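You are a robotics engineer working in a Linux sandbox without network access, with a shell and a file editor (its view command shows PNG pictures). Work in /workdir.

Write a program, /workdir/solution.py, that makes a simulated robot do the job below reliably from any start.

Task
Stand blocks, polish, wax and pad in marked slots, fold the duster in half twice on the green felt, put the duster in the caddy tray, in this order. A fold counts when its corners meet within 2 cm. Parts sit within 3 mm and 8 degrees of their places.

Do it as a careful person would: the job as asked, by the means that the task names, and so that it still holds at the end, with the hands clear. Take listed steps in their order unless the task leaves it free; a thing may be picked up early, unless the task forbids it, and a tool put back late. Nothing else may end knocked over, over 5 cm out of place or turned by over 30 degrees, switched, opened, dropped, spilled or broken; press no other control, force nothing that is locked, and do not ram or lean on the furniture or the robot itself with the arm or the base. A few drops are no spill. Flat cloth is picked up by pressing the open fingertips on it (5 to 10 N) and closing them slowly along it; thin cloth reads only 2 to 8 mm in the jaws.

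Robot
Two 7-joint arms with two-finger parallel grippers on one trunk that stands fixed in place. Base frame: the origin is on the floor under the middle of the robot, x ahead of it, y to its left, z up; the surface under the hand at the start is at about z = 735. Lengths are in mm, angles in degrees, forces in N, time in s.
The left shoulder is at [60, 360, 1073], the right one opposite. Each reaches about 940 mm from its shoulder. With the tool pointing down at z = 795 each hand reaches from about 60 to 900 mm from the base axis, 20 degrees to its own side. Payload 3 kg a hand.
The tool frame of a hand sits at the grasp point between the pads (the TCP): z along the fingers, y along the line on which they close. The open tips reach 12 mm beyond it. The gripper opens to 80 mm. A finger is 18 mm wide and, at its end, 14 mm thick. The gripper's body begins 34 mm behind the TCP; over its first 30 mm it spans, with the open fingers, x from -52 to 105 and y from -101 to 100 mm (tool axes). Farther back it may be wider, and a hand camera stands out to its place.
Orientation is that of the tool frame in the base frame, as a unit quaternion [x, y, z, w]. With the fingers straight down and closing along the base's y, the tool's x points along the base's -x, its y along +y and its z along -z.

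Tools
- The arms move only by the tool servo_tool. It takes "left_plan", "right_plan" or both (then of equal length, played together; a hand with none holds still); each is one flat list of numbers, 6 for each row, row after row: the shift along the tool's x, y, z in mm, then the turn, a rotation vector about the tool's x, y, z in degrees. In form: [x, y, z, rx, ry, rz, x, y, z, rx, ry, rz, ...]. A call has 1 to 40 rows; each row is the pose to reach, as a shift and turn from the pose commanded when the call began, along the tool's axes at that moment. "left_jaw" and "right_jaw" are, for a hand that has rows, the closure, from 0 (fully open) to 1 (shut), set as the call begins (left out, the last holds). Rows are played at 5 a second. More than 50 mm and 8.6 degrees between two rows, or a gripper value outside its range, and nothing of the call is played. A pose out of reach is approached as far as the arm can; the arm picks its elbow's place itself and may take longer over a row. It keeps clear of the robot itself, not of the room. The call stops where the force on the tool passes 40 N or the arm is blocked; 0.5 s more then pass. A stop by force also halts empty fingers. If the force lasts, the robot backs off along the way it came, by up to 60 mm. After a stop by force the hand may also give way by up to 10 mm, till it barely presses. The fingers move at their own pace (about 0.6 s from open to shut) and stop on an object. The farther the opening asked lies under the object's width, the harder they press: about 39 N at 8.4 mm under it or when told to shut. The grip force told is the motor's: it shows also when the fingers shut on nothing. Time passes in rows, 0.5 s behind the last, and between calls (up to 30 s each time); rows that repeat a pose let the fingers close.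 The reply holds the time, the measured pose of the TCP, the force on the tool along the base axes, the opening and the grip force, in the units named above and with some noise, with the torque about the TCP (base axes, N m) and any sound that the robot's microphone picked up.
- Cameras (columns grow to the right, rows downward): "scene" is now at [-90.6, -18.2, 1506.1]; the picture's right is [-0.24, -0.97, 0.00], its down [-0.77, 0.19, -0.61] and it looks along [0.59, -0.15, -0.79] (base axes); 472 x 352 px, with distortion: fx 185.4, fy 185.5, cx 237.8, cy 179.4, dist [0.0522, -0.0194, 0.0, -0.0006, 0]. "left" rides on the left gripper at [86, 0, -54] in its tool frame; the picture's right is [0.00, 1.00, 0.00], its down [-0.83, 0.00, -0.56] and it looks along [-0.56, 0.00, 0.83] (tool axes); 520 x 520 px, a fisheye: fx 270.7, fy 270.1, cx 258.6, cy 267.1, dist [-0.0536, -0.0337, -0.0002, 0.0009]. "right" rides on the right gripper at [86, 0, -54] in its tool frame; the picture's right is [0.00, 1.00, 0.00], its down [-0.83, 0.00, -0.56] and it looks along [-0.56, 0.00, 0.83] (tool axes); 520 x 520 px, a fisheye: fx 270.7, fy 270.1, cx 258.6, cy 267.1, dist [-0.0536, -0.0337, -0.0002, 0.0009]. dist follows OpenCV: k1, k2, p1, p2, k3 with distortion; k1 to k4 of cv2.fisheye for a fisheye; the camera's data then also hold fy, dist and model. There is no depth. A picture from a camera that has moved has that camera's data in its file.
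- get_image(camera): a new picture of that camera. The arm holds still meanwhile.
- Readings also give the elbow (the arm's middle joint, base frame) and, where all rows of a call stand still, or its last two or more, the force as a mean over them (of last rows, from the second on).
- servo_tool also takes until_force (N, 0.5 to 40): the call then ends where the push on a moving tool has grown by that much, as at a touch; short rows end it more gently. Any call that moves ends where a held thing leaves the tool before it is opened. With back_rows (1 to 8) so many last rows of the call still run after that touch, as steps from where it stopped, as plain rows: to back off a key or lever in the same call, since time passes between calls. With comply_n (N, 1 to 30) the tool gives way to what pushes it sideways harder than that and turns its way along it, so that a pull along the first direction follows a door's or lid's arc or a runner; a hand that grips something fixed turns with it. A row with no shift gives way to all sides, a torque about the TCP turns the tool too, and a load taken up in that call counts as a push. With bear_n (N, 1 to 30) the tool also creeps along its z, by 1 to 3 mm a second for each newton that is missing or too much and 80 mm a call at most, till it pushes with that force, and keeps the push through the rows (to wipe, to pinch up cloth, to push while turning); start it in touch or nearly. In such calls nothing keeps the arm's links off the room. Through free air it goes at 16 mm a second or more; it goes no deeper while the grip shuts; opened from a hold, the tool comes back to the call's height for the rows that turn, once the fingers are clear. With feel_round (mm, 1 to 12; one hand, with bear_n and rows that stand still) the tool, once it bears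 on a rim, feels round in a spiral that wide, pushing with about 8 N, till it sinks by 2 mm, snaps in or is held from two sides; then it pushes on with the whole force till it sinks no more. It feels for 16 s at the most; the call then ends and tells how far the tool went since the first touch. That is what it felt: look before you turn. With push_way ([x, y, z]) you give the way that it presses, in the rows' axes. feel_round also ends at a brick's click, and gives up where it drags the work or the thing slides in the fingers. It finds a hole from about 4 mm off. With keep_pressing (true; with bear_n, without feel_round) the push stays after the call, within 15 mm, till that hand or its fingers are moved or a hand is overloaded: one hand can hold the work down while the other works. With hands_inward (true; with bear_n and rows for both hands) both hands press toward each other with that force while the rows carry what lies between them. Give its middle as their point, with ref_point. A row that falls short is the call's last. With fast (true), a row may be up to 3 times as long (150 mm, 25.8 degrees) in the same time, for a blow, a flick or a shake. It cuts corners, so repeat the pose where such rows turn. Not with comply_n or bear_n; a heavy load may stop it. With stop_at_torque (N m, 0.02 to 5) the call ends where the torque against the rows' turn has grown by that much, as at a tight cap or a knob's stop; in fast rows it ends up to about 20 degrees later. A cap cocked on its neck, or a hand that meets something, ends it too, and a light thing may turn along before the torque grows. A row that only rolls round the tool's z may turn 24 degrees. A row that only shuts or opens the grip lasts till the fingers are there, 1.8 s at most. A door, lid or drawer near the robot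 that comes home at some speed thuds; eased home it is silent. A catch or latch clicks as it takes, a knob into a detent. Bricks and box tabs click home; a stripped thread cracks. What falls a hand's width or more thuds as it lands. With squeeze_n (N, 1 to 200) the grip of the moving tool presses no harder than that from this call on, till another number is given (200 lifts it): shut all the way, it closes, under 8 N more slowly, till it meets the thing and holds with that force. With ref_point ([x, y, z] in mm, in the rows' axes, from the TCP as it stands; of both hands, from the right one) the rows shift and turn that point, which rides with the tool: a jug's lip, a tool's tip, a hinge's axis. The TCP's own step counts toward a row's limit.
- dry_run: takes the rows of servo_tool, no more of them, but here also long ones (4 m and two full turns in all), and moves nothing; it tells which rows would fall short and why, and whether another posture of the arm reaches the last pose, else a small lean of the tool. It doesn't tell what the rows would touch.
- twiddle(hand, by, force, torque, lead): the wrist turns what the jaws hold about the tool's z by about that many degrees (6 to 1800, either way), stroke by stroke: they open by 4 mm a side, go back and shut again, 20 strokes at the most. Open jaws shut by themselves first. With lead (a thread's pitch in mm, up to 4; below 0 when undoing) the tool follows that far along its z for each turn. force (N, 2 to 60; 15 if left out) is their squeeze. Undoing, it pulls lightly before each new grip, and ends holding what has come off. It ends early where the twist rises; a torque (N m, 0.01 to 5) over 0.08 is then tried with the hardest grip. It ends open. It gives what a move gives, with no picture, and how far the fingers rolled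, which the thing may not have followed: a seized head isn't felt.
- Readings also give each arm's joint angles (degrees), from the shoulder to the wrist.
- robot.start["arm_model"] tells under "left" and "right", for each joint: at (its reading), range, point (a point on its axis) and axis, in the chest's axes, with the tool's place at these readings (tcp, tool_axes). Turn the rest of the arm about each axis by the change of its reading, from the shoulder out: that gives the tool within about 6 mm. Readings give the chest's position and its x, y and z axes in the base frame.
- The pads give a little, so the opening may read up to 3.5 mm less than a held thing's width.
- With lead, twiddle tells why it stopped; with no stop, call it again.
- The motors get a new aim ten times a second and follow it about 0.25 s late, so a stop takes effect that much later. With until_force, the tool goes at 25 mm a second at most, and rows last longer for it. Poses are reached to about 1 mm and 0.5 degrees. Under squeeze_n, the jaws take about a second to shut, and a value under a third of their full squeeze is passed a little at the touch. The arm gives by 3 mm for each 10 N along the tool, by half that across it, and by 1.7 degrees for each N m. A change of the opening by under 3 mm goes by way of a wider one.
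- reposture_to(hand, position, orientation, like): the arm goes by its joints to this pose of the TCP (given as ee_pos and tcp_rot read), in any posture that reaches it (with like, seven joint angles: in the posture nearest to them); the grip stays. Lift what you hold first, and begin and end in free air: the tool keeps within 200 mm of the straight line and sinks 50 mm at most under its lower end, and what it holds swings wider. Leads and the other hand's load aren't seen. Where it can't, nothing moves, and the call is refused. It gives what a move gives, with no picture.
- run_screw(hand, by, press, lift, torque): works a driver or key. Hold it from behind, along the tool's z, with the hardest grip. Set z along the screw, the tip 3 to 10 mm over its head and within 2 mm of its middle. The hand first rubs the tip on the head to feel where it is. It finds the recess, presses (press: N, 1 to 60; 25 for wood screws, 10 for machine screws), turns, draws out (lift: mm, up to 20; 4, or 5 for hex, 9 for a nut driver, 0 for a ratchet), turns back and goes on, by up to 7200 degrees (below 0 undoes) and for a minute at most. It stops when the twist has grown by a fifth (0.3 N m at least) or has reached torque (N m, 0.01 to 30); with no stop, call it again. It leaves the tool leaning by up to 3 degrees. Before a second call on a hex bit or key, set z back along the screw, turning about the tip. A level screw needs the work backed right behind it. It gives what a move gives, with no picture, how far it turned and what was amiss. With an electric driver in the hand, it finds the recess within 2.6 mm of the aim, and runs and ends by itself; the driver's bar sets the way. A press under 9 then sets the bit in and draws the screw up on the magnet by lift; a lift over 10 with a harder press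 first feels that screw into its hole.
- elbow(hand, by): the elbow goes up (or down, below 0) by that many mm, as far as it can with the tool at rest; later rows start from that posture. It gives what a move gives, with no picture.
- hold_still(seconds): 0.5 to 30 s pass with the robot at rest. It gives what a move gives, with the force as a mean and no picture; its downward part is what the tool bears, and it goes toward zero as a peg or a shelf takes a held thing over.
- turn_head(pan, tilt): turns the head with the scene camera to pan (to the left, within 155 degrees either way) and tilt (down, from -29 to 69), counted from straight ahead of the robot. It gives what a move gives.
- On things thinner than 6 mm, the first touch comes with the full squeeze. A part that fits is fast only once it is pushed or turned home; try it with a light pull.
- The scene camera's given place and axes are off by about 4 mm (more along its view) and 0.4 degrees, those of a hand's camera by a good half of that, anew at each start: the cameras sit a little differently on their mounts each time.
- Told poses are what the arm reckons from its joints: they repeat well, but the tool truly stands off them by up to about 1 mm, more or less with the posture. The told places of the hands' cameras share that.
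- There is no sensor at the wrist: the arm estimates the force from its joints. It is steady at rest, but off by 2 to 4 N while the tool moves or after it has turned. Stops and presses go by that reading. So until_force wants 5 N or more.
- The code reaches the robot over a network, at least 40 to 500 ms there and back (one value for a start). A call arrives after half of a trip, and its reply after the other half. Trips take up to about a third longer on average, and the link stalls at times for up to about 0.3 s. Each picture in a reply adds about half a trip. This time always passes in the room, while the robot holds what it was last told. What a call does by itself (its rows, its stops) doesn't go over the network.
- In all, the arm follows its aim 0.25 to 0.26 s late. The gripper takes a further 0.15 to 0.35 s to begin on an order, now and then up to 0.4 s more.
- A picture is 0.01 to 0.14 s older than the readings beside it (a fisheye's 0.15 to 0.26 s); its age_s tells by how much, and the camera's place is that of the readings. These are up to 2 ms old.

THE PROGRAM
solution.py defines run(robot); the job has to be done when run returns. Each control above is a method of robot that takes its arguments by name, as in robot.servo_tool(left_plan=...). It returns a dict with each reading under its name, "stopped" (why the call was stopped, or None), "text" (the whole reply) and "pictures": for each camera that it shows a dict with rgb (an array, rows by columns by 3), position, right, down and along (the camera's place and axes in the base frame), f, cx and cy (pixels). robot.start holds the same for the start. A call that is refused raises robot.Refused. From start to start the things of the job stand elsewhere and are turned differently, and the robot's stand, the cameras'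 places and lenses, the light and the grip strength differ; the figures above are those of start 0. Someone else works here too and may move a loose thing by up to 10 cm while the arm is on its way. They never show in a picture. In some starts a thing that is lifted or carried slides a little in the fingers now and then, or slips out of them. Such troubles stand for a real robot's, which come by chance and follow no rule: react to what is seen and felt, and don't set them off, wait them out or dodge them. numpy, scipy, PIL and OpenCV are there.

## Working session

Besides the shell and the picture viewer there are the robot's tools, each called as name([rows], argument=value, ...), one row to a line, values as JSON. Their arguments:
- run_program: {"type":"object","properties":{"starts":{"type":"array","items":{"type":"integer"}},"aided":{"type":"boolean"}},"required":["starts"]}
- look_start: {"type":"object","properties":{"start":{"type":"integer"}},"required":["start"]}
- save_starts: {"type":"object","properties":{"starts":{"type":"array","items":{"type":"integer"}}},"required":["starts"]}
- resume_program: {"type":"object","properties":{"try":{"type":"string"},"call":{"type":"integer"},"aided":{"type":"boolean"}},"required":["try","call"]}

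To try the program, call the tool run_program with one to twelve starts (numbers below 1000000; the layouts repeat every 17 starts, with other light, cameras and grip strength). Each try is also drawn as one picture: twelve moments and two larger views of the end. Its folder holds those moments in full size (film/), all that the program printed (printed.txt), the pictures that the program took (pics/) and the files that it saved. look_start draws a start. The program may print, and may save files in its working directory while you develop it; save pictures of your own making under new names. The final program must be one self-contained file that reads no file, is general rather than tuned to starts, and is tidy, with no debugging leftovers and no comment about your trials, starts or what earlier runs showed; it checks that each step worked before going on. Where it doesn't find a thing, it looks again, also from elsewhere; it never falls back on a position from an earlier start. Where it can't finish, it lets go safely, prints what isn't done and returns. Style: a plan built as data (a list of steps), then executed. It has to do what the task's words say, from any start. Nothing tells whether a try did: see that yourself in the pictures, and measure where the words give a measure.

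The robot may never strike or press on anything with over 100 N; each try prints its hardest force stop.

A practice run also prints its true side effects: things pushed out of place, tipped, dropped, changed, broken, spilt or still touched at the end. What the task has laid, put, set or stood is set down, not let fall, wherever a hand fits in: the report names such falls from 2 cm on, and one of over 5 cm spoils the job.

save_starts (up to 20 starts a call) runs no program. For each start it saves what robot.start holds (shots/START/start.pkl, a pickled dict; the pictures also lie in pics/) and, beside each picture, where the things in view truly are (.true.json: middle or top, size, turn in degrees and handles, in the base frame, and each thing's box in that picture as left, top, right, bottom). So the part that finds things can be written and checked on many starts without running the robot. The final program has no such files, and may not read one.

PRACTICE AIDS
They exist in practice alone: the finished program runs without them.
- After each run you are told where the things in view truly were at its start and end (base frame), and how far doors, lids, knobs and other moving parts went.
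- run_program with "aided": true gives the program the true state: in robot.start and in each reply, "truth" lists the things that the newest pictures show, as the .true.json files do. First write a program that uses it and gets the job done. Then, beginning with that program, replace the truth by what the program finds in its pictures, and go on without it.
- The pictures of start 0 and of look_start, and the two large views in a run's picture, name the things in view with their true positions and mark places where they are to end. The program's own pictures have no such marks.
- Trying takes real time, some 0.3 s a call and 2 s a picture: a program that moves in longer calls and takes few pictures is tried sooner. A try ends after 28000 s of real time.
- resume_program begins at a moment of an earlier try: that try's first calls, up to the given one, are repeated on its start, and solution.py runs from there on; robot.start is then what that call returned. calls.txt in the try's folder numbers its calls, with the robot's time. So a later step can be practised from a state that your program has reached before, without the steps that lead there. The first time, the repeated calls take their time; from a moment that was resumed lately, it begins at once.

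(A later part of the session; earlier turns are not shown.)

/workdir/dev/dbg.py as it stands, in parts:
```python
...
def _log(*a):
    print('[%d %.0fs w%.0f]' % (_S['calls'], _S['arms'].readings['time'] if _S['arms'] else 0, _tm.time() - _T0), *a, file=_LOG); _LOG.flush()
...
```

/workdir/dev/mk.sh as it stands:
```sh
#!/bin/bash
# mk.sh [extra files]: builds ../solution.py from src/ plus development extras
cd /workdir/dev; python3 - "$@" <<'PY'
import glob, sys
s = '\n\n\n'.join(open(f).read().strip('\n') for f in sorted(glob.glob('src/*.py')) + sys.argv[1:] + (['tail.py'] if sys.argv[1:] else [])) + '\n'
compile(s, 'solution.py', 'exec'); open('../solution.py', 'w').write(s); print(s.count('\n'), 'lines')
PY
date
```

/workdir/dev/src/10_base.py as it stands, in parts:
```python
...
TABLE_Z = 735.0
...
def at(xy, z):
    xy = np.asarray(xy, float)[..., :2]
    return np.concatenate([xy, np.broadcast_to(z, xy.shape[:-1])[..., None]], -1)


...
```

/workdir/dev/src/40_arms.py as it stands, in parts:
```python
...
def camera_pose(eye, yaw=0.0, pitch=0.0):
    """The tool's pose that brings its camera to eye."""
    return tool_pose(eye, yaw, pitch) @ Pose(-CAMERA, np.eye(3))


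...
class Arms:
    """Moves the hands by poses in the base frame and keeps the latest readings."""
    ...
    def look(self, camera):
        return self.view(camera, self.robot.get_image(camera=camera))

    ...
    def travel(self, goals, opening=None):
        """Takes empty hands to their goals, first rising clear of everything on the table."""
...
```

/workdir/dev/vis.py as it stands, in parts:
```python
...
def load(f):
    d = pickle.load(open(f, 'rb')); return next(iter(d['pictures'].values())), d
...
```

```bash
cd /workdir/dev; cat src/10_base.py src/20_view.py
```

```text
"""Tidies a finishing bench: stands the parts in the caddy, folds the duster and lays it in the tray.

Lengths are in mm, angles in degrees and forces in N; places are in the robot's base frame.
"""
import itertools
from dataclasses import dataclass
from functools import cache, cached_property

import cv2
import numpy as np
from scipy import ndimage
from scipy.optimize import linear_sum_assignment
from scipy.spatial.transform import Rotation

TABLE_Z = 735.0
FELT_Z = TABLE_Z + 2.0
FELT_SIDE = 370.0
UP = np.array([0.0, 0.0, 1.0])


class StepFailed(Exception):
    """A step of the plan could not be done."""


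# ---------------------------------------------------------------- geometry

def turn(vector):
    return Rotation.from_rotvec(np.array(vector, float), degrees=True).as_matrix()


def turn_vector(matrix):
    return Rotation.from_matrix(matrix).as_rotvec(degrees=True)


def spin(angle):
    return turn(angle * UP)


def norm(v):
    return np.linalg.norm(v, axis=-1)


def unit(v):
    v = np.asarray(v, float)
    return v / (norm(v)[..., None] + 1e-9)


def heading(v):
    return float(np.degrees(np.arctan2(v[1], v[0])))


def way(angle):
    return np.stack([np.cos(np.radians(angle)), np.sin(np.radians(angle))], -1)


def across(v):
    return np.stack([-v[..., 1], v[..., 0]], -1)


def wrap(angle, period=360.0):
    return (angle + period / 2) % period - period / 2


def at(xy, z):
    xy = np.asarray(xy, float)[..., :2]
    return np.concatenate([xy, np.broadcast_to(z, xy.shape[:-1])[..., None]], -1)


def grid(xs, ys):
    return np.stack(np.meshgrid(xs, ys, indexing="ij"), -1).astype(float)


def ramp(value, zero, one):
    return np.clip((value - zero) / (one - zero), 0.0, 1.0)


def box_distance(points, low, high):
    return norm(np.maximum(0.0, np.maximum(np.subtract(low, points), np.subtract(points, high))))


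@dataclass
class Pose:
    """A place and the axes (columns) of a frame."""
    place: np.ndarray
    axes: np.ndarray

    def __call__(self, points):
        return np.asarray(points, float) @ self.axes.T + self.place

    def __matmul__(self, other):
        return Pose(self(other.place), self.axes @ other.axes)

    @property
    def inverse(self):
        return Pose(-self.axes.T @ self.place, self.axes.T)

    @property
    def tilt(self):
        return float(np.degrees(np.arccos(np.clip(self.axes[2, 2], -1.0, 1.0))))

    def shifted(self, by):
        return Pose(self.place + by, self.axes)

    def at_height(self, z):
        return Pose(at(self.place, z), self.axes)

    def nudged(self, change, frame=np.eye(3)):
        """Shifted by change[:3] and turned on the spot by change[3:], both along the axes of frame."""
        return Pose(self.place + frame @ change[:3], turn(frame @ change[3:]) @ self.axes)

    def towards(self, other, share):
        twist = turn_vector(self.axes.T @ other.axes)
        return Pose(self.place + (other.place - self.place) * share, self.axes @ turn(twist * share))
# ---------------------------------------------------------------- pictures

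# name: hue, hue tolerance, lowest and highest saturation
COLOURS = {
    "purple": (268, 20, 0.34, 1.0), "red": (2, 10, 0.58, 1.0), "orange": (28, 7, 0.67, 1.0),
    "green": (126, 18, 0.47, 1.0), "blue": (216, 14, 0.44, 1.0), "pink": (346, 20, 0.25, 0.52),
    "yellow": (47, 10, 0.52, 1.0), "wood": (33, 9, 0.33, 0.68), "felt": (138, 28, 0.20, 0.62),
}
FINGER = [(x, y, z) for z, half, ys in ((14, 11, (-1, 16)), (-6, 12, (-1, 20)), (-22, 14, (2, 28)), (-36, 14, (2, 28)))
          for x in (-half, half) for y in ys]


class View:
    """One picture, with the means to look up points of the room in it."""

    def __init__(self, picture, tool=None, opening=0.0, mount_error=np.zeros(6)):
        self.rgb = np.asarray(picture["rgb"])
        self.lens = np.asarray(picture["dist"], float)
        self.fisheye = picture["model"] == "fisheye"
        self.focal = np.array([picture["f"], picture["fy"]])
        self.middle = np.array([picture["cx"], picture["cy"]])
        self.told = Pose(np.array(picture["position"], float),
                         np.array([picture["right"], picture["down"], picture["along"]], float).T)
        self.tool, self.opening = tool, opening
        self.eye = self.remounted(mount_error)
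        self.colours = {}

    def remounted(self, mount_error):
        return self.told.nudged(mount_error, self.told.axes)

    def project(self, points, eye=None):
        local = (eye or self.eye).inverse(points)
        k = self.lens
        if self.fisheye:
            off = norm(local[..., :2]) + 1e-9
            angle = np.minimum(np.arctan2(off, local[..., 2]), 1.3)
            flat = local[..., :2] * (angle * np.polyval([*k[3::-1], 1.0], angle ** 2) / off)[..., None]
        else:
            flat = local[..., :2] / np.maximum(local[..., 2:], 1.0)
            flat = flat * np.polyval([k[4], k[1], k[0], 1.0], np.minimum(norm(flat) ** 2, 3.0))[..., None]
        return flat * self.focal + self.middle

    def silhouette(self, points):
        mask = np.zeros(self.rgb.shape[:2], np.uint8)
        cv2.fillConvexPoly(mask, cv2.convexHull(self.project(points).round().astype(np.int32)), 1)
        return mask

    @cached_property
    def field(self):
        """1 in the picture, 0 on the lens's rim and on the body of the camera's own hand."""
        rows, columns = self.rgb.shape[:2]
        mask = np.ones((rows, columns), np.uint8)
        if self.fisheye:
            mask[norm(grid(np.arange(rows), np.arange(columns)) - self.middle[::-1]) > 0.955 * self.focal[0]] = 0
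        if self.tool:
            brow = self.project(self.tool([(22, y, -29) for y in range(-200, 201, 10)]))
            cv2.fillPoly(mask, [np.vstack([brow, (2 * columns, rows), (-columns, rows)]).astype(np.int32)], 0)
        return cv2.erode(mask, np.ones((5, 5), np.uint8), borderValue=0).astype(np.float32)

    @cached_property
    def clear(self):
        """Like field, but also 0 on the fingers."""
        mask = self.field.copy()
        for side in (-1, 1) if self.tool else ():
            finger = self.silhouette(self.tool(np.add(FINGER, (0, self.opening / 2, 0)) * (1, side, 1)))
            mask[cv2.dilate(finger, np.ones((5, 5), np.uint8)) > 0] = 0
        return mask

    def clear_of(self, things):
        """Like clear, but also 0 on the things, each given by points of its surface."""
        mask = self.clear.copy()
        for points in things:
            mask[cv2.dilate(self.silhouette(points), np.ones((7, 7), np.uint8)) > 0] = 0
        return mask

    @cached_property
    def hsv(self):
        """Hue, saturation and brightness, with the colour cast of the greyish things taken out."""
        smooth = cv2.GaussianBlur(self.rgb.astype(np.float32) / 255, (0, 0), 0.9)
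        _, saturation, value = cv2.split(cv2.cvtColor(smooth, cv2.COLOR_RGB2HSV))
        grey = smooth[(saturation < 0.22) & (value > 0.15) & (value < 0.92)].sum(0, dtype=float) + 1.0
        return cv2.split(cv2.cvtColor(smooth * (grey.mean() / grey).astype(np.float32), cv2.COLOR_RGB2HSV))

    def colour(self, name):
        """How well each pixel suits the named colour, from 0 to 1."""
        if name not in self.colours:
            hue, saturation, value = self.hsv
            if name in COLOURS:
                middle, spread, low, high = COLOURS[name]
                suits = (ramp(abs(wrap(hue - middle)), spread + 3, spread - 2) * ramp(value, 0.04, 0.08)
                         * ramp(saturation, low - 0.05, low + 0.04) * ramp(saturation, high + 0.06, high - 0.03))
            elif name.startswith("printed "):
                middle, spread = COLOURS[name.split()[1]][:2]
                tinted = ramp(abs(wrap(hue - middle)), spread + 6, spread) * ramp(saturation, 0.08, 0.2)
                suits = np.maximum(tinted, 0.6 * self.colour("white"))
            else:
                shade = value / (cv2.dilate(value, np.ones((31, 31), np.uint8)) + 1e-3)
                if name == "black":
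                    suits = ramp(shade, 0.62, 0.45) * ramp(saturation, 0.45, 0.3)
                else:
                    suits = ramp(shade, 0.25, 0.4) * ramp(saturation, 0.32, 0.2)
            self.colours[name] = suits.astype(np.float32)
        return self.colours[name]

    @cached_property
    def tones(self):
        """Brightness and two colour differences, on a scale on which steps count alike in light and shade."""
        logs = np.log(cv2.GaussianBlur(self.rgb.astype(np.float32), (0, 0), 0.7) + 25.0)
        return logs @ np.array([[0.3, 0.5, 0.2], [1.0, -1.0, 0.0], [-0.45, -0.45, 0.9]], np.float32).T

    @cached_property
    def edges(self):
        """Edge strength (up to 1) times the cosine and the sine of twice the edge normal's angle."""
        du, dv = (cv2.Sobel(self.tones, cv2.CV_32F, *order, scale=1 / 8) for order in ((1, 0), (0, 1)))
        doubled = cv2.GaussianBlur(np.dstack([(du * du - dv * dv).sum(2), (2 * du * dv).sum(2)]), (0, 0), 0.8)
        return (doubled / (norm(doubled)[..., None] + 0.03 ** 2)).astype(np.float32)


def sample(image, pixels):
    """The image's values at the pixels; 0 outside it."""
    flat = np.asarray(pixels, np.float32).reshape(-1, 2)
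    padded = np.vstack([flat, np.zeros((256 - len(flat) % 256, 2), np.float32)]).reshape(-1, 256, 2)
    values = cv2.remap(image, padded, None, cv2.INTER_LINEAR).reshape(-1, *image.shape[2:])
    return values[:len(flat)].reshape(pixels.shape[:-1] + image.shape[2:])


def edge_offsets(view, pixels, normals, reach, brighter=None):
    """How far along its normal the likeliest edge lies from each pixel, and how distinct that edge is.

    Where brighter is set, only an edge counts at which the picture gets brighter along the normal.
    """
    steps = np.arange(-reach - 1.5, reach + 1.6, 0.5)
    line = pixels[:, None] + steps[:, None] * normals[:, None]
    tones = np.mean([sample(view.tones, line + side * across(normals)[:, None]) for side in (-1.2, 0.0, 1.2)], 0)
    change = tones[:, 4:] - tones[:, :-4]
    strength, steps = norm(change), steps[2:-2]
    if brighter is not None:
        strength = np.where(brighter[:, None], np.maximum(change[..., 0], 0.0), strength)
    peaks = (strength[:, 1:-1] >= strength[:, :-2]) & (strength[:, 1:-1] > strength[:, 2:])
    merit = peaks * strength[:, 1:-1] / (strength[:, 1:-1] + 0.12) * np.exp(-0.7 * (steps[1:-1] / reach) ** 2)
    best, rows = merit.argmax(1) + 1, np.arange(len(pixels))
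    before, peak, after = (strength[rows, best + i] for i in (-1, 0, 1))
    offsets = steps[best] + np.clip(0.25 * (after - before) / (2 * peak - before - after + 1e-9), -0.25, 0.25)
    return offsets, ramp(peak, 0.025, 0.09) * peaks[rows, best - 1]


def edge_pixels(view, pose, points, tangents):
    pixels = view.project(pose(points))
    return pixels, across(unit(view.project(pose(points + 0.1 * tangents)) - pixels))


def fit_edges(sightings, sigma, reaches):
    """Finds the change (0 give or take sigma) that lays a model's edges on those of its pictures.

    sightings(change) lists for each picture: the view, a function from a change to the edges' pixels,
    their normals, and which of them get brighter along the normal.
    Gives the change and the share of the model's edges that the pictures bear out.
    """
    sigma = np.array(sigma, float)
    change, support = np.zeros(len(sigma)), 0.0
    free = np.flatnonzero(sigma)
    prior = np.diag(sigma[free] ** -2.0)
    for reach in reaches:
        rows = []
        for view, pixels_at, normals, brighter in sightings(change):
            if len(normals):
                pixels = pixels_at(change)
                slopes = [((pixels_at(change + 0.01 * np.eye(len(sigma))[i]) - pixels) * normals).sum(1) / 0.01
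                          for i in free]
                rows.append(np.column_stack([*edge_offsets(view, pixels, normals, reach, brighter), *slopes]))
        if sum(map(len, rows)) < 12:
            return change, 0.0
        rows = np.vstack(rows)
        offsets, distinct, slopes = rows[:, 0], rows[:, 1], rows[:, 2:]
        step = np.zeros(len(free))
        for scale in np.geomspace(reach, max(reach / 5, 0.5), 6):
            weights = distinct / (1 + ((offsets - slopes @ step) / scale) ** 2) ** 2
            step = np.linalg.solve(slopes.T * weights @ slopes + prior,
                                   slopes.T @ (weights * offsets) - prior @ change[free])
        change[free] += step
        support = float(np.mean(distinct * (abs(offsets - slopes @ step) < 1.2)))
    return change, support


def match_plan(views, z, evidence, pattern, yaws, cell=4.0):
    """Finds a level pattern at height z in front of the robot. Gives its pose and how well it matches.

    evidence(view) is an image and pattern(points) a function of the plane, both from -1 to 1.
    """
    points = at(grid(np.arange(-100, 1250, cell), np.arange(-1100, 1100, cell)), z)
    total, weight = 0.0, 0.3
    for view in views:
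        pixels = view.project(points)
        seen = sample(view.clear, pixels)
        total, weight = total + seen * sample(evidence(view), pixels), weight + seen
    plan = (total / weight).astype(np.float32)
    half = int(290 / cell)
    window = grid(*[np.arange(-half, half + 1) * cell] * 2)
    matches = []
    for yaw in yaws:
        template = pattern(window @ spin(yaw)[:2, :2]).astype(np.float32)
        _, score, _, (column, row) = cv2.minMaxLoc(cv2.matchTemplate(plan, template, cv2.TM_CCORR))
        matches.append((Pose(points[row + half, column + half], spin(yaw)), score / abs(template).sum()))
    return max(matches, key=lambda match: match[1])


def rectangle_edges(middle, size, gap=5.0):
    """Points and tangents, anticlockwise, round a level rectangle."""
    corners = np.add(middle, np.array([(1, -1), (1, 1), (-1, 1), (-1, -1)]) * size / 2)
    sides = [line_edge(at(a, 0.0), at(b, 0.0), gap) for a, b in zip(corners, np.roll(corners, -1, 0))]
    return np.vstack(sides)


def line_edge(start, end, gap=3.0):
    """Rows of a point and its tangent along a straight edge, short of its ends."""
    length, tangent = norm(end - start), unit(end - start)
    points = start + np.linspace(2.0, length - 2.0, max(2, int(length / gap)))[:, None] * tangent
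    return np.hstack([points, np.broadcast_to(tangent, points.shape)])


def circle_edge(middle, radius, z=0.0, count=36):
    out = way(np.arange(count) * 360 / count)
    return np.hstack([at(middle + radius * out, z), at(across(out), 0.0)])


def find_felt(views):
    """The pose of the felt's middle, or None."""
    def pattern(points):
        off = abs(points).max(-1) - FELT_SIDE / 2
        return 1.0 * (off < 0) - 1.0 * ((off >= 0) & (off < 20))

    pose, score = match_plan(views, FELT_Z, lambda view: 2 * view.colour("felt") - 1, pattern, range(-45, 45, 3))
    return pose if score > 0.3 else None
```

```bash
cd /workdir/dev; cat src/40_arms.py
```

```text
# ---------------------------------------------------------------- the arms

HANDS = ("left", "right")
SIDE = {"left": 1.0, "right": -1.0}
OTHER = {"left": "right", "right": "left"}
SHOULDER = {hand: np.array([60.0, 360.0 * SIDE[hand], 1073.0]) for hand in HANDS}
CAMERA = np.array([86.0, 0.0, -54.0])
FINGERS_DOWN = np.diag([-1.0, 1.0, -1.0])
TIP = 12.5
FULLY_OPEN = 80.0
TRAVEL_Z = TABLE_Z + 135.0


def tool_pose(place, yaw=0.0, pitch=0.0):
    """Fingers down, the camera looking towards yaw; pitch leans the hand that way, which lifts the camera."""
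    return Pose(np.array(place, float), spin(yaw) @ FINGERS_DOWN @ turn((0.0, pitch, 0.0)))


def camera_pose(eye, yaw=0.0, pitch=0.0):
    """The tool's pose that brings its camera to eye."""
    return tool_pose(eye, yaw, pitch) @ Pose(-CAMERA, np.eye(3))


def easy_yaw(hand, place):
    """The yaw in the middle of the wrist's range."""
    return heading(place - SHOULDER[hand]) - 45.0 * SIDE[hand]


def yaw_of(hand, pose):
    """The tool's yaw, counted the way round that the wrist can go."""
    easy = easy_yaw(hand, pose.place)
    return easy + wrap(heading(pose.axes[:, 1]) - 90.0 - easy)


def stretch(hand, pose):
    """How far the wrist is from the shoulder."""
    flange = pose((0.0, 0.0, -207.0)) - SHOULDER[hand]
    return norm(flange - 88.0 * unit(flange - (flange @ pose.axes[:, 2]) * pose.axes[:, 2]))


def in_reach(hand, pose):
    return stretch(hand, pose) < 692.0 and abs(yaw_of(hand, pose) - easy_yaw(hand, pose.place)) < 152.0


def hand_boxes(opening):
    """The hand's shape in the tool's frame: the lowest and the highest corner of each of its boxes."""
    half = opening / 2
    return [((-9.5, -half - 14, -34), (9.5, half + 14, TIP)), ((-11, -half - 20, -34), (11, half + 20, -5)),
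            ((-12, -half - 27, -34), (12, half + 27, -12)), ((-23, -102, -110), (23, 102, -34)),
            ((-50, -20, -110), (0, 20, -42)), ((0, -20, -90), (92, 20, -46)), ((0, -20, -90), (105, 20, -58)),
            ((-50, -95, -250), (50, 95, -105))]


@cache
def hand_points(opening):
    return np.vstack([list(itertools.product(*(np.linspace(a, b, int((b - a) / gap) + 2)
                                               for a, b, gap in zip(low, high, (16, 16, 80)))))
                      for low, high in hand_boxes(opening)])


def hand_clearance(pose, opening, points):
    """The least distance between the points and a hand at the pose."""
    local = pose.inverse(points)
    return min(box_distance(local, *box).min(initial=100.0) for box in hand_boxes(opening))


def line(start, end, step=40.0, twist=8.0):
    """Poses from just after start to end, at most step and twist apart."""
    count = max(norm(end.place - start.place) / step, norm(turn_vector(start.axes.T @ end.axes)) / twist, 1)
    return [start.towards(end, share) for share in np.linspace(0, 1, int(np.ceil(count)) + 1)[1:]]


def swing(hand, start, end, step=40.0):
    """Like line, but turning the way round that the wrist can go."""
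    first, last = yaw_of(hand, start), yaw_of(hand, end)
    unturned = Pose(end.place, spin(first - last) @ end.axes)
    lean = norm(turn_vector(start.axes.T @ unturned.axes))
    count = int(np.ceil(max(norm(end.place - start.place) / step, (abs(last - first) + lean) / 8.2, 1)))
    return [start.towards(unturned, share).nudged(np.r_[np.zeros(5), (last - first) * share])
            for share in np.linspace(0, 1, count + 1)[1:]]


class Arms:
    """Moves the hands by poses in the base frame and keeps the latest readings."""
    ROWS = 40

    def __init__(self, robot):
        self.robot = robot
        self.readings = dict(robot.start)
        self.mount_error = {hand: np.zeros(6) for hand in HANDS}

    def pose(self, hand):
        return Pose(np.array(self.readings[f"{hand}_ee_pos"], float),
                    Rotation.from_quat(self.readings[f"{hand}_tcp_rot"]).as_matrix())

    def opening(self, hand):
        return float(self.readings[f"{hand}_width"])

    def view(self, camera, reply):
        picture = reply["pictures"][camera]
        if camera not in HANDS:
            return View(picture)
        return View(picture, self.pose(camera), self.opening(camera), self.mount_error[camera])

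    def look(self, camera):
        return self.view(camera, self.robot.get_image(camera=camera))

    def servo(self, **order):
        """One call of the servo. Gives why it stopped early, or None."""
        reply = self.robot.servo_tool(**order)
        self.readings.update(reply)
        return reply["stopped"]

    def follow(self, paths, opening=None, **options):
        """Plays a list of poses for each given hand, all in the same time. Gives why it stopped early, or None."""
        count = max(map(len, paths.values()))
        paths = {hand: self.spread([self.pose(hand), *path], count) for hand, path in paths.items()}
        for first in range(0, count, self.ROWS):
            order = dict(options)
            for hand, path in paths.items():
                order[f"{hand}_plan"] = self.rows(*path[first:first + 1 + self.ROWS])
                if opening is not None:
                    order[f"{hand}_jaw"] = float(np.clip(1 - opening / FULLY_OPEN, 0.0, 1.0))
            stopped = self.servo(**order)
            if stopped:
                return stopped
        return None

    @staticmethod
    def rows(start, *path):
        return [float(n) for row in map(start.inverse.__matmul__, path) for n in (*row.place, *turn_vector(row.axes))]

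    def can_reach(self, hand, goal):
        path = self.spread([self.pose(hand), *swing(hand, self.pose(hand), goal)], 12)
        return "every row is in reach" in self.robot.dry_run(**{f"{hand}_plan": self.rows(*path)})["text"]

    @staticmethod
    def spread(path, count):
        """The same path in count steps."""
        marks = np.linspace(0, len(path) - 1, count + 1)[:-1]
        return [path[int(mark)].towards(path[int(mark) + 1], mark % 1) for mark in marks] + path[-1:]

    def move(self, goals, step=40.0, opening=None, **options):
        """Moves each given hand straight to its goal and lets it come to rest."""
        paths = {hand: swing(hand, self.pose(hand), goal, step) for hand, goal in goals.items()}
        count = max(map(len, paths.values()))
        return self.follow({hand: self.spread([self.pose(hand), *path], count)[1:] + path[-1:]
                            for hand, path in paths.items()}, opening, **options)

    def travel(self, goals, opening=None):
        """Takes empty hands to their goals, first rising clear of everything on the table."""
        low = {hand: self.pose(hand).at_height(TRAVEL_Z) for hand in goals if self.pose(hand).place[2] < TRAVEL_Z - 5}
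        if low:
            self.move(low)
        for _ in range(2):
            self.move(goals, 45.0, opening)
            short = [hand for hand, goal in goals.items() if not self.is_at(hand, goal)]
            if not short:
                return True
            for hand in short:
                self.unwind(hand)
        return False

    def is_at(self, hand, goal):
        off = goal.inverse @ self.pose(hand)
        return norm(off.place) < 8.0 and norm(turn_vector(off.axes)) < 3.0

    def touch(self, hand, goal, force=7.0, step=5.0):
        """Moves slowly towards the goal; tells whether the hand met something on the way."""
        return bool(self.follow({hand: line(self.pose(hand), goal, step)}, until_force=force))

    def grip(self, hands, opening, rows=1, **options):
        return self.follow({hand: [self.pose(hand)] * rows for hand in hands}, opening, **options)

    def let_go(self, hand):
        """Sets down whatever the jaws hold, opens them and lifts the hand clear."""
        if self.opening(hand) > 0.8 and self.readings[f"{hand}_grip_force"] > 2.0:
            self.touch(hand, self.pose(hand).at_height(TABLE_Z + TIP), 6.0)
            self.grip([hand], self.opening(hand) + 22.0)
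        self.move({hand: self.pose(hand).at_height(max(self.pose(hand).place[2], TRAVEL_Z))}, 20.0)

    def trim(self, hand, goal):
        """Brings the hand to the goal as nearly as its joints allow."""
        for _ in range(5):
            self.move({hand: goal}, 10.0)
            off = self.pose(hand).place - goal.place
            if norm(off[:2]) < 0.3 and abs(off[2]) < 1.0:
                return

    def unwind(self, hand):
        """Brings an empty arm back into its plain posture, elbow up, high over the table."""
        self.move({hand: self.pose(hand).at_height(max(self.pose(hand).place[2], TABLE_Z + 270))})
        goal = tool_pose(at(SHOULDER[hand] + (400, 0, 0), TABLE_Z + 290))
        try:
            self.readings.update(self.robot.reposture_to(
                hand=hand, position=goal.place.tolist(), like=[0, -15, 0, 140, 0, 55, 0],
                orientation=Rotation.from_matrix(goal.axes).as_quat().tolist()))
        except self.robot.Refused as refusal:
            print(f"The {hand} arm keeps its posture: {refusal}")

    def is_wound_up(self, hand):
        return abs(self.readings[f"{hand}_joint angles"][2]) > 75.0

    def park(self, *hands):
        """Takes hands to their own sides, out of each other's way and clear of the work."""
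        goals = {hand: tool_pose((420.0, 540.0 * SIDE[hand], TABLE_Z + 270)) for hand in hands}
        away = {hand: goal for hand, goal in goals.items() if not self.is_at(hand, goal)}
        if away:
            self.travel(away)

    def make_room_for(self, hand):
        if self.pose(OTHER[hand]).place[1] * SIDE[hand] > (-250.0 if hand == "left" else -500.0):
            self.park(OTHER[hand])
        if self.is_wound_up(hand):
            self.unwind(hand)
```

```bash
cd /workdir/dev; cat src/50_bench.py; cat dbg.py tail.py x_parts.py x_e.py; cat lib.py sl.sh; ls ../runs
```

```text
# ---------------------------------------------------------------- what is where

FOUND, SURE = 0.25, 0.42  # the likeness from which a part counts as seen, and as seen for certain


class Relief:
    """The heights of all that stands on the table, on a grid of spots."""
    CELL = 4.0

    def __init__(self, spots, clouds):
        self.origin, self.ground, self.top = spots[0, 0, :2], spots[..., 2], spots[..., 2].copy()
        for cloud in clouds:
            np.maximum.at(self.top, self.cells(cloud), cloud[:, 2])

    def cells(self, points, every=1):
        cells = np.clip((points[..., :2] - self.origin) / self.CELL + 0.5, 0, np.subtract(self.top.shape, 1))
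        return tuple(np.moveaxis(cells.astype(int) // every, -1, 0))

    def widened(self, margin):
        return cv2.dilate(self.top, cv2.getStructuringElement(cv2.MORPH_ELLIPSE, (2 * int(margin / self.CELL) + 1,) * 2))

    def depth_within(self, points):
        """How far inside the hull of the points each spot lies."""
        mask = np.zeros(self.top.shape, np.uint8)
        cv2.fillConvexPoly(mask, cv2.convexHull(np.column_stack(self.cells(points)[::-1]).astype(np.int32)), 1)
        return ndimage.distance_transform_edt(mask) * self.CELL

    def route(self, start, end, step, floor, pits):
        """Points, a step apart, of a short way within the hull of the floor that keeps off tall things and pits."""
        inside = self.depth_within(np.vstack([floor[:, :2], start[:2] + 45 * way(np.arange(0, 360, 45))]))
        cost = (1 + 5 * ramp(inside, 60, 0) + 50 * (inside == 0) + 4 * sum(self.depth_within(pit) > 0 for pit in pits)
                + sum(self.widened(margin) - self.ground for margin in (20, 32, 44, 56)) / 30)[::3, ::3]
        moves = list(itertools.product((-1, 0, 1), repeat=2))
        left = np.full(cost.shape, np.inf)
        left[self.cells(end, 3)] = 0.0
        for _ in range(sum(cost.shape)):
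            left[1:-1, 1:-1] = np.min([np.roll(left, m, (0, 1)) + cost * np.hypot(*m) for m in moves], 0)[1:-1, 1:-1]
        cells = [np.array(self.cells(start, 3))]
        while 0 < left[tuple(cells[-1])] < np.inf:
            cells.append(min(cells[-1] + moves, key=lambda cell: left[tuple(cell)]))
        points = np.vstack([start[:2], self.origin + (np.array(cells)[1:-1] * 3 + 1) * self.CELL, end[:2]])
        for _ in range(4):
            points[1:-1] = (points[:-2] + points[1:-1] + points[2:]) / 3
        along = np.r_[0.0, np.cumsum(norm(np.diff(points, axis=0)))]
        marks = np.linspace(0, along[-1], int(along[-1] / step) + 2)
        return np.column_stack([np.interp(marks, along, coordinate) for coordinate in points.T])


class Bench:
    """Where the felt, the caddy and the parts are, as last seen."""

    def __init__(self, arms):
        self.arms = arms
        self.felt = self.caddy = None
        self.slots = {}
        self.poses = {}
        self.unseen = set()
        self.ends_known = set()
        self.duster = np.zeros((0, 3))

    def find_furniture(self):
        """Finds the felt and the caddy, and measures the right camera's mounting against the caddy."""
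        arms = self.arms
        views = [arms.view(camera, arms.robot.start) for camera in arms.robot.start["pictures"]]
        for x, y in ((None, None), (330, 330), (480, 200), (380, 520)):
            if x:
                arms.travel({hand: camera_pose((x, y * SIDE[hand], TABLE_Z + 430), 0, 15) for hand in HANDS})
                views = [arms.look(camera) for camera in ("scene", *HANDS)]
            self.felt, self.caddy = find_felt(views), Caddy.find(views)
            if self.felt and self.caddy and self.measure_caddy():
                return
        raise StepFailed("the felt and the caddy were not both found")

    def measure_caddy(self):
        arms = self.arms
        arms.make_room_for("right")
        views = [self.view_from("right", self.caddy, eye, yaw, pitch) for eye, yaw, pitch in
                 (((-130, 0, 190), 0, 20), ((-80, 70, 160), -70, 0), ((-80, -70, 160), 80, 0))]
        pose, mount_error, support = Caddy.calibrate(views, Caddy.find(views) or self.caddy)
        if support < 0.6:
            return False
        self.caddy, arms.mount_error["right"] = pose, mount_error
        self.slots = Caddy.read_labels(views, pose, PARTS)
        return True

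    def view_from(self, hand, frame, eye, yaw=0.0, pitch=15.0):
        """A picture from a place given in a frame on the table."""
        self.arms.travel({hand: frame @ camera_pose(eye, yaw, pitch)}, FULLY_OPEN)
        return self.arms.look(hand)

    def ground(self, points):
        """The points, brought to the height of what lies under them: table, felt, caddy or tray."""
        on_felt, on_caddy = (frame.inverse(at(points, 0.0))[..., :2] for frame in (self.felt, self.caddy))
        return at(points, np.select(
            [(abs(on_caddy - Caddy.TRAY[:2]) < Caddy.TRAY_SIZE / 2).all(-1), (abs(on_caddy) < Caddy.SIZE / 2).all(-1),
             (abs(on_felt) < FELT_SIDE / 2).all(-1)], [Caddy.TOP_Z + Caddy.TRAY[2], Caddy.TOP_Z, FELT_Z], TABLE_Z))

    def spots(self, middle, half_x, half_y):
        return self.ground(middle[:2] + grid(np.arange(-half_x, half_x, 4), np.arange(-half_y, half_y, 4)))

    def seat(self, part):
        """The pose of the part when it stands in its slot."""
        return self.caddy @ Pose(at(self.slots[part.name], -Caddy.SLOT_DEPTH), np.eye(3))

    def is_seated(self, part):
        pose = self.poses.get(part)
        return bool(pose) and pose.tilt < 6 and norm(pose.place - self.seat(part).place) < 5.0

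    def clouds(self, but=None):
        return {part: pose(part.skin) for part, pose in self.poses.items() if part is not but}

    def relief(self):
        spots = self.spots(self.felt.place, 420, 640)
        tray = self.caddy(at(Caddy.TRAY[:2] + grid(*(np.arange(-half, half, 3) for half in Caddy.TRAY_SIZE / 2)), 0.0))
        return Relief(spots, [*self.clouds().values(), self.duster + 30 * UP, tray.reshape(-1, 3)])

    def route(self, relief, start, end, step):
        floor = np.vstack([self.felt(rectangle_edges(0.0, FELT_SIDE)[:, :3]),
                           self.caddy(rectangle_edges(0.0, Caddy.SIZE)[:, :3])])
        pits = [self.caddy(at(middle + 32 * way(np.arange(0, 360, 45)), 0.0)) for middle in self.slots.values()]
        return relief.route(start, end, step, floor, pits)

    def fits(self, hand, tool, opening):
        """Whether the hand can be there: within reach, off the ground, and with the wrist over the table."""
        if not in_reach(hand, tool) or self.felt.inverse(tool((0, 0, -310)))[0] > 320:
            return False
        points = tool(hand_points(opening))
        return (points - self.ground(points))[:, 2].min() > 2.0

    def clear_for(self, view, part, place):
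        """Where the picture isn't taken up by other parts that are nearer than the place."""
        far = norm((place - view.eye.place)[:2])
        return view.clear_of(cloud for cloud in self.clouds(but=part).values()
                             if norm((cloud.mean(0) - view.eye.place)[:2]) < far and norm(cloud.mean(0) - place) < 150)

    def survey(self):
        """Looks over the table for all loose parts, from further places while one isn't seen."""
        rounds = [[("left", (-150, 290, 290)), ("left", (20, 220, 290)), ("right", (-90, 40, 280))],
                  [("right", (-110, -300, 290)), ("right", (10, -130, 260))],
                  [("right", (40, 100, 210)), ("left", (-180, 170, 210)), ("left", (-30, 360, 210))]]
        missing = [part for part in PARTS if not self.is_seated(part)]
        spots, views = self.spots(self.felt.place, 360, 520), []
        for part in missing:
            self.poses.pop(part, None)
        for stations in rounds:
            for hand, eye in stations:
                self.arms.make_room_for(hand)
                views.append(self.view_from(hand, self.felt, eye))
            for rests, part in itertools.product((1, None), missing):
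                if part not in self.poses:
                    self.search(part, views, spots, rests, 0.5 if rests else FOUND if stations is rounds[-1] else SURE)
            self.unseen = set(PARTS) - set(self.poses)
            if not self.unseen:
                break
        self.duster = duster_cloud(views, spots, self.clouds().values())

    def search(self, part, views, spots, rests=None, enough=SURE):
        """Looks for a part in the pictures and notes its pose. With rests=1, only for one that is upright."""
        pose, score = part.search(views, [view.clear for view in views], spots, part.rests[:rests])
        clears = [self.clear_for(view, part, pose.place) for view in views]
        score = max(score, part.agreement(views, clears, pose))
        if not rests and 0.1 < score < 0.5:
            leaning, leaning_score = part.lean(views, clears, pose)
            if leaning_score > 1.25 * score and abs(wrap(leaning.tilt, 90)) > 6:
                pose, score = leaning, leaning_score
        crowded = any(norm((cloud - pose(part.skin).mean(0))).min() < 8 for cloud in self.clouds(but=part).values())
        if score > enough and not crowded:
            self.poses[part] = pose
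            self.ends_known.discard(part)

    def tell_ends(self, block):
        """Looks at an end of a fallen block, to learn which of the two is its printed top."""
        pose = self.poses[block]
        ways = [pose, pose @ Pose(block.height * UP, turn((0, 180, 0)))]
        looks = [(hand, camera_pose(at(way_up(150 * UP), TRAVEL_Z + 65), yaw, 12.0), i)
                 for hand in HANDS for i, way_up in enumerate(ways)
                 for yaw in heading(-way_up.axes[:, 2]) + np.array([-50, 0, 50])]
        hand, tool, i = min(looks, key=lambda look: 1000 * (not in_reach(*look[:2])) + abs(stretch(*look[:2]) - 480)
                            + abs(yaw_of(*look[:2])))
        self.arms.make_room_for(hand)
        self.arms.travel({hand: tool}, FULLY_OPEN)
        view = self.arms.look(hand)
        seen, _ = block.fit([view], [self.clear_for(view, block, pose.place)], ways[i], (5, 5, 0, 0, 0, 6))
        self.poses[block] = ways[i if block.shows_print(view, seen) else 1 - i]
        self.ends_known.add(block)

    def recheck(self, part, view):
        """Corrects a loose part's pose from a close picture, or forgets it if the part is not about there."""
        pose = self.poses.pop(part)
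        clears = [self.clear_for(view, part, pose.place)]
        pose, _ = part.fit([view], clears, pose, (5, 5, 0, 0, 0, 6), reaches=(12, 8, 5, 3))
        pose, support = part.fit([view], clears, pose, (2, 2, 0.5, 1, 1, 2), reaches=(4, 2.5))
        if support > 0.5 and part.agreement([view], clears, pose) > FOUND:
            self.poses[part] = pose
        else:
            self.search(part, [view], self.spots(pose.place, 130, 130))

    def recheck_around(self, target, view):
        """Rechecks a part and those of its loose neighbours that the picture shows well."""
        middle = self.poses[target].place
        for part, pose in list(self.poses.items()):
            near = norm(pose.place - middle) < 130 and not self.is_seated(part)
            if part is target or near and sample(self.clear_for(view, part, pose.place),
                                                 view.project(pose(part.skin))).mean() > 0.9:
                self.recheck(part, view)

    def track_caddy(self, view, held=()):
        """Corrects the caddy's pose, and that of the parts in it, from a picture. Tells whether it was seen."""
        seated = [part for part in PARTS if self.is_seated(part)]
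        hidden_by = [cloud[cloud[:, 2] > Caddy.TOP_Z - 4] for part, cloud in self.clouds().items() if part in seated]
        pose, support = Caddy.track(view, self.caddy, [*hidden_by, *held])
        if support < 0.6:
            pose, support = Caddy.track(view, Caddy.find([view]) or self.caddy, held)
            support *= 1 + 0.07 * len(seated)
        if support < 0.6:
            return False
        self.caddy = pose
        self.poses.update({part: self.seat(part) for part in seated})
        return True

    def check_seated(self, part, view):
        """Looks whether the part stands at the bottom of its slot, and notes it if so."""
        self.poses[part] = self.seat(part)
        self.track_caddy(view)
        seat = self.poses.pop(part)
        sunk = view.silhouette(seat(part.skin[part.skin[:, 2] > Caddy.SLOT_DEPTH + 3]))
        clears = [self.clear_for(view, part, seat.place) * cv2.dilate(sunk, np.ones((9, 9), np.uint8))]
        pose, _ = part.fit([view], clears, seat, (1, 1, 3, 1, 1, 1))
        if norm(pose.place - seat.place) < 4.0 and part.agreement([view], clears, pose) > FOUND:
            self.poses[part] = seat


def duster_cloud(views, spots, parts):
    """Points of the duster: where all pictures that see a point show yellow, away from the parts."""
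    points = at(spots[::2, ::2].reshape(-1, 3), TABLE_Z + 12)
    for view in views:
        pixels = view.project(points)
        points = points[sample(view.colour("yellow"), pixels) + 0.5 > sample(view.clear, pixels)]
    points = points[sum(sample(view.clear, view.project(points)) for view in views) > 1.5]
    for cloud in parts:
        points = points[norm((points - cloud.mean(0))[:, :2]) > 28]
    return np.vstack([points, points + 25 * UP])

# ---- development only
import pickle as _pk, time as _tm, sys as _sys
np.set_printoptions(suppress=True, precision=1, linewidth=200)
_T0 = _tm.time(); _S = dict(n=0, calls=0, truth={}, arms=None)
def _log(*a):
    print('[%d %.0fs w%.0f]' % (_S['calls'], _S['arms'].readings['time'] if _S['arms'] else 0, _tm.time() - _T0), *a, file=_LOG); _LOG.flush()
_LOG = open('log.txt', 'w')
def _note(rep):
    _S['calls'] += 1
    for t in rep.get('truth') or []: _S['truth'][t['name']] = t
def _look(self, camera):
    rep = self.robot.get_image(camera=camera); _note(rep); _S['arms'] = self
    who = _sys._getframe(1).f_code.co_name
    d = {k: v for k, v in self.readings.items() if k not in ('pictures', 'arm_model', 'text')}; d.update(rep)
    if camera in HANDS: d['fix'] = self.mount_error[camera]
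    _pk.dump(d, open('p%03d_%s_%s.pkl' % (_S['calls'], camera, who.strip('<>')), 'wb'))
    return self.view(camera, rep)
Arms.look = _look
def _servo(self, **order):
    rep = self.robot.servo_tool(**order); _note(rep); _S['arms'] = self
    self.readings.update(rep)
    extra = [l for l in rep['text'].split('\n') if any(w in l for w in ('sound', 'heard', 'short', 'felt', 'slid', 'left the'))]
    if rep['stopped'] or extra:
        hs = [h for h in HANDS if h + '_plan' in order]
        _log('   stop:', (rep['stopped'] or '').split('; the commanded')[0].replace('the force on the tool changed by as much as was asked', 'touch'), [e[:200] for e in extra], *[(self.pose(h).place, self.opening(h)) for h in hs])
    return rep['stopped']
Arms.servo = _servo
def _fmt(v):
    if isinstance(v, Part): return v.name
    if isinstance(v, Pose): return 'P(%s %s)' % (v.place, turn_vector(v.axes))
    if isinstance(v, Grasp): i = v.hold.inverse; return 'G(%s w%.0f %s foot %s up %s)' % (v.hand, v.width, v.final, i.place, np.degrees(i.axes[:2, 2]))
    if isinstance(v, View): return 'V'
    if isinstance(v, (tuple, list)): return '(' + ', '.join(map(_fmt, v[:8])) + ')'
    if isinstance(v, dict): return '{' + ', '.join('%s: %s' % (_fmt(a), _fmt(b)) for a, b in v.items()) + '}'
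    if isinstance(v, np.ndarray): return str(v).replace('\n', '') if v.size < 14 else 'arr'
    if isinstance(v, float): return '%.2f' % v
    return str(v)[:200]
def _tr(part):
    t = next((t for n, t in _S['truth'].items() if part.name.split()[0] in n.split() and 'foot_top_z' in t), None)
    return t and 'TRUE %s yaw %s tilt %s' % (t['centre'], t['yaw'], t['tilt'])
def _trace(cls, name, after=None):
    f = getattr(cls, name)
    def g(self, *a, **k):
        r = f(self, *a, **k)
        if name == 'unwind': _S['calls'] += 1
        _log(name, _fmt(a), '->', _fmt(r), after(self, *a) if after else '')
        return r
    setattr(cls, name, g)
_pp = lambda s, p, *a: '%s %s' % (_fmt(s.poses.get(p)), _tr(p))
_trace(Arms, 'unwind', lambda s, h: s.readings[h + '_joint angles'])
_trace(Bench, 'measure_caddy', lambda s: _fmt((s.felt, s.caddy, s.arms.mount_error['right'])))
for _n in ('search', 'recheck', 'check_seated', 'tell_ends'): _trace(Bench, _n, _pp)
_trace(Bench, 'survey')
_trace(Bench, 'track_caddy', lambda s, *a: _fmt(s.caddy))
for _n in ('pick', 'measure_hold', 'try_slot', 'set_aside', 'carry'): _trace(Stander, _n, lambda s, p, *a: _tr(p))

_run = run
def run(robot):
    import traceback
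    try: _run(robot)
    except Exception as e:
        _log(traceback.format_exc()); print('CRASH', repr(e)[:200], traceback.extract_tb(e.__traceback__)[-1][1:3])
def run(robot):
    arms = Arms(robot); bench = Bench(arms); st = Stander(arms, bench)
    bench.find_furniture()
    try:
        for p in (BLOCKS,[POLISH],[WAX],[PAD]): st.stand(p)
    except StepFailed as e: print(e)
    arms.make_room_for('right'); arms.park(*HANDS)
    arms.grip(HANDS, 80)
def run(robot):
    arms = Arms(robot); h='right'; o=[]
    for pitch in (0,-25,-32,-38,-44,-50,-56,30,36,42,48,54,60):
        yaw=-90
        arms.travel({h: tool_pose((514,-60 if pitch<0 else -140,835),yaw,pitch)},50)
        t=arms.touch(h, arms.pose(h).at_height(735), 7)
        o.append((pitch,round(float(arms.pose(h).place[2]-737),1),t)); _log(pitch,arms.readings['right_joint angles'],arms.readings['right_wrist_torque'])
        if pitch in(-44,48): arms.look('scene')
    print(o)
import glob as _g
for _f in sorted(_g.glob('/workdir/dev/src/*.py')): exec(compile(open(_f).read(), _f, 'exec'))
from data import *
from vis import save, tile
np.set_printoptions(suppress=True, precision=2, linewidth=200)
def mkview(rep, cam=None, fix=np.zeros(6)):
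    cam = cam or next(iter(rep['pictures']))
    if cam == 'scene': return View(rep['pictures'][cam])
    p = rep['pictures'][cam]
    if cam + '_ee_pos' in rep:
        return View(p, Pose(np.array(rep[cam + '_ee_pos']), Rotation.from_quat(rep[cam + '_tcp_rot']).as_matrix()), rep[cam + '_width'], rep.get('fix', fix))
    A = np.array([p['right'], p['down'], p['along']]).T @ np.array([[0, 1, 0], [-.8269, 0, -.5623], [-.5623, 0, .8269]])
    return View(p, Pose(p['position'] - A @ [85.2, 0.2, -54.4], A), rep.get('w', 80), fix)
def draw(view, pts, im=None, col=(255, 0, 255), k=2):
    im = cv2.resize(view.rgb, None, fx=k, fy=k, interpolation=cv2.INTER_CUBIC) if im is None else im
    for u, v in view.project(pts): cv2.circle(im, (int(round((u + .5) * k - .5)), int(round((v + .5) * k - .5))), 1, col, -1)
    return im
#!/bin/bash
# short log
grep -v "track_caddy\|touch \[\]\|survey ()\|measure_hold\|measure_caddy\|carry.*> True\|check_seated.*None P" /workdir/runs/$1/log.txt | awk -F'[[ ]' -v a=${2:-0} -v b=${3:-9999} '$2>=a && $2<=b' | sed -E 's/ [0-9]+s w[0-9]+\]/]/; s/ block//g; s/\(V(, V)*\), arr, //; s/-> None//; s/\.[0-9]+//g; s/  +/ /g; s/\[ /[/g; s/left the tool.*/left/; s/foot \[[^]]*\] //' | sed -E "s/out of reach, approached as far as the arm can: row [0-9]+ .row [0-9]+: //; s/stopped in row [0-9]+ //; s/.the readings are from after the stop.//" | cut -c1-150 | uniq -f1 -w40
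002_start1
003_start0
004_start10
005_start17
005_start21
005_start25
005_start28
006_start27
006_start28
006_start33
007_start33
008_start33
010_start1
010_start16
010_start4
010_start8
011_start1
012_start4
012_start7
012_start8
```

View /workdir/start0/pics/000_scene.png

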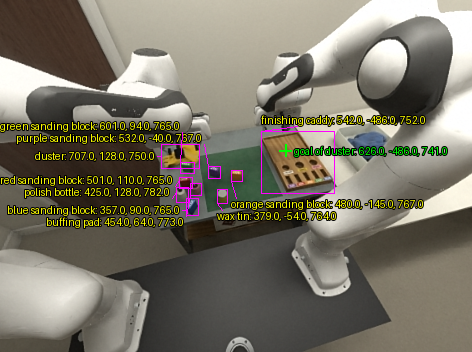

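```bash
cd /workdir/dev; cat data.py vis.py mont.py ed.py; python3 - <<'E'
import json,glob
for s in range(17):
    for f in glob.glob('/workdir/shots/%d/pics/*scene*.true.json'%s):
        d=json.load(open(f))
        d=d if isinstance(d,list) else d.get('things',d)
        for t in d:
            if t['name']=='duster':
                print(s,{k:v for k,v in t.items() if s==0 or k in('centre','size','lies_open','top_z')})
E
```

```text
import glob, json, pickle, numpy as np
def shots():
    for d in sorted(glob.glob('/workdir/shots/*'), key=lambda s: int(s.split('/')[-1])):
        rep = pickle.load(open(d + '/start.pkl', 'rb')); th = {}
        for c in ['scene', 'left', 'right']:
            for t in json.load(open(f'{d}/pics/000_{c}.true.json'))['things']: th[t['name'].split()[0] if t['name'] not in ('green felt', 'blue work t-shirt') else t['name'].split()[1]] = t
        th['pad'] = th.get('buffing')
        yield d.split('/')[-1], rep, th
def truth(rep):
    th = {(t['name'].split()[0] if t['name'] not in ('green felt', 'blue work t-shirt') else t['name'].split()[1]): t for t in rep.get('truth') or []}
    if 'buffing' in th: th['pad'] = th['buffing']
    return th
def rd(f): return pickle.load(open(f, 'rb'))
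import numpy as np, cv2, pickle
def load(f):
    d = pickle.load(open(f, 'rb')); return next(iter(d['pictures'].values())), d
def project(pic, P):
    P = np.asarray(P, float)
    d = (P - pic['position']) @ np.array([pic['right'], pic['down'], pic['along']]).T
    k = pic['dist']
    r = np.hypot(d[..., 0], d[..., 1]) + 1e-9
    if pic['model'] == 'fisheye':
        t = np.arctan2(r, d[..., 2]); t = np.minimum(t, 1.3)
        s = t * (1 + k[0] * t**2 + k[1] * t**4 + k[2] * t**6 + k[3] * t**8) / r
        x, y = d[..., 0] * s, d[..., 1] * s
    else:
        a, b = d[..., 0] / d[..., 2], d[..., 1] / d[..., 2]; q = a * a + b * b
        s = 1 + k[0] * q + k[1] * q * q + k[4] * q**3
        x = a * s + 2 * k[2] * a * b + k[3] * (q + 2 * a * a); y = b * s + k[2] * (q + 2 * b * b) + 2 * k[3] * a * b
    return np.stack([pic['f'] * x + pic['cx'], pic['fy'] * y + pic['cy']], -1)
def rect(pic, o, u, v, ur, vr, res, grid=None):
    U, V = np.meshgrid(np.arange(*ur, res), np.arange(*vr, res))
    P = np.array(o, float) + U[..., None] * np.array(u, float) + V[..., None] * np.array(v, float)
    uv = project(pic, P).astype(np.float32)
    im = cv2.remap(pic['rgb'], uv[..., 0], uv[..., 1], cv2.INTER_CUBIC)
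    if grid:
        ov = im.copy()
        for a in range(int(np.ceil(ur[0] / grid) * grid), int(ur[1]), grid):
            c = int(round((a - ur[0]) / res)); cv2.line(ov, (c, 0), (c, im.shape[0]), (0, 255, 255), 1)
        for a in range(int(np.ceil(vr[0] / grid) * grid), int(vr[1]), grid):
            c = int(round((a - vr[0]) / res)); cv2.line(ov, (0, c), (im.shape[1], c), (0, 255, 255), 1)
        im = cv2.addWeighted(im, .75, ov, .25, 0)
        for a in range(int(np.ceil(ur[0] / grid) * grid), int(ur[1]), grid):
            cv2.putText(im, str(a), (int((a - ur[0]) / res), 10), 0, .35, (255, 0, 0))
        for a in range(int(np.ceil(vr[0] / grid) * grid), int(vr[1]), grid):
            cv2.putText(im, str(a), (0, int((a - vr[0]) / res)), 0, .35, (255, 0, 0))
    return im
def save(f, im): cv2.imwrite(f, np.ascontiguousarray(im[..., ::-1]) if im.ndim == 3 else im)
def tile(ims, cols):
    ims = [i if i.ndim == 3 else np.dstack([i] * 3) for i in ims]
    h = max(i.shape[0] for i in ims); w = max(i.shape[1] for i in ims)
    M = np.zeros((h * ((len(ims) + cols - 1) // cols), w * cols, 3), np.uint8)
    for k, i in enumerate(ims): M[k // cols * h:k // cols * h + i.shape[0], k % cols * w:k % cols * w + i.shape[1]] = i
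    return M
#!/usr/bin/env python3
"""mont.py out cols scale files..."""
import sys, pickle
from PIL import Image, ImageDraw
def load(f):
    if f.endswith('.pkl'):
        d = pickle.load(open(f, 'rb'))
        return Image.fromarray(next(iter(d['pictures'].values()))['rgb'])
    return Image.open(f).convert('RGB')
out, cols, sc, *fs = sys.argv[1:]
cols = int(cols); sc = float(sc)
ims = [load(f) for f in fs]
ims = [im.resize((int(im.width * sc), int(im.height * sc)), Image.LANCZOS) for im in ims]
w = max(i.width for i in ims); h = max(i.height for i in ims)
M = Image.new('RGB', (w * cols, h * ((len(ims) + cols - 1) // cols)))
for i, im in enumerate(ims):
    ImageDraw.Draw(im).text((2, 2), fs[i].split('/')[-1][:-4], fill=(255, 80, 255))
    M.paste(im, (i % cols * w, i // cols * h))
M.save(out)
class Ed:
    def __init__(s,p): s.p='/workdir/dev/'+p; s.s=open(s.p).read()
    def rep(s,a,b):
        assert s.s.count(a)==1,(s.s.count(a),a)
        s.s=s.s.replace(a,b); open(s.p,'w').write(s.s); return s
    def cut(s,a,b,new):
        i=s.s.index(a); j=s.s.index(b,i) if b else len(s.s)
        s.s=s.s[:i]+new+s.s[j:]; open(s.p,'w').write(s.s); return s
0 {'name': 'duster', 'centre': [707.0, 128.0, 750.0], 'corners': [[634.0, 201.0, 759.0], [660.0, 33.0, 742.0], [777.0, 24.0, 736.0], [723.0, 233.0, 741.0]], 'top_z': 791.0, 'own_corners': [[655.0, 195.0, 736.0], [723.0, 233.0, 741.0], [724.0, 43.0, 736.0], [643.0, 49.0, 736.0]], 'lies_open': 0.29, 'box': [161, 144, 199, 168]}
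1 {'centre': [753.0, 128.0, 753.0], 'top_z': 800.0, 'lies_open': 0.25}
2 {'centre': [803.0, 161.0, 752.0], 'top_z': 795.0, 'lies_open': 0.28}
3 {'centre': [754.0, 56.0, 752.0], 'top_z': 797.0, 'lies_open': 0.26}
4 {'centre': [670.0, 109.0, 751.0], 'top_z': 801.0, 'lies_open': 0.24}
5 {'centre': [731.0, 172.0, 750.0], 'top_z': 790.0, 'lies_open': 0.26}
6 {'centre': [750.0, 211.0, 751.0], 'top_z': 794.0, 'lies_open': 0.26}
7 {'centre': [738.0, 213.0, 750.0], 'top_z': 788.0, 'lies_open': 0.25}
8 {'centre': [772.0, 54.0, 752.0], 'top_z': 801.0, 'lies_open': 0.26}
9 {'centre': [753.0, 173.0, 750.0], 'top_z': 792.0, 'lies_open': 0.26}
10 {'centre': [687.0, 145.0, 752.0], 'top_z': 794.0, 'lies_open': 0.25}
11 {'centre': [684.0, 224.0, 752.0], 'top_z': 799.0, 'lies_open': 0.26}
12 {'centre': [718.0, 95.0, 751.0], 'top_z': 804.0, 'lies_open': 0.28}
13 {'centre': [732.0, 153.0, 752.0], 'top_z': 794.0, 'lies_open': 0.26}
14 {'centre': [742.0, 107.0, 752.0], 'top_z': 796.0, 'lies_open': 0.25}
15 {'centre': [692.0, 169.0, 750.0], 'top_z': 792.0, 'lies_open': 0.26}
16 {'centre': [809.0, 203.0, 751.0], 'top_z': 796.0, 'lies_open': 0.27}
```

```bash
cd /workdir/dev; cat > x_e.py <<'E'
def run(robot):
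    arms = Arms(robot)
    arms.look('scene')
    d=_S['truth'].get('duster'); _log(d)
    c=np.array(d['centre'],float)
    for eye,yaw,pitch in (((-60,0,200),0,25),((-20,100,200),-90,15),((-140,0,160),0,0)):
        ok=arms.travel({'left':camera_pose(at(c,TABLE_Z)+eye,yaw,pitch)},80)
        arms.look('left'); _log(ok)
    arms.look('scene')
E
./mk.sh dbg.py x_e.py
```

```text
1503 lines
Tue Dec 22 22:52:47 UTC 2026
```

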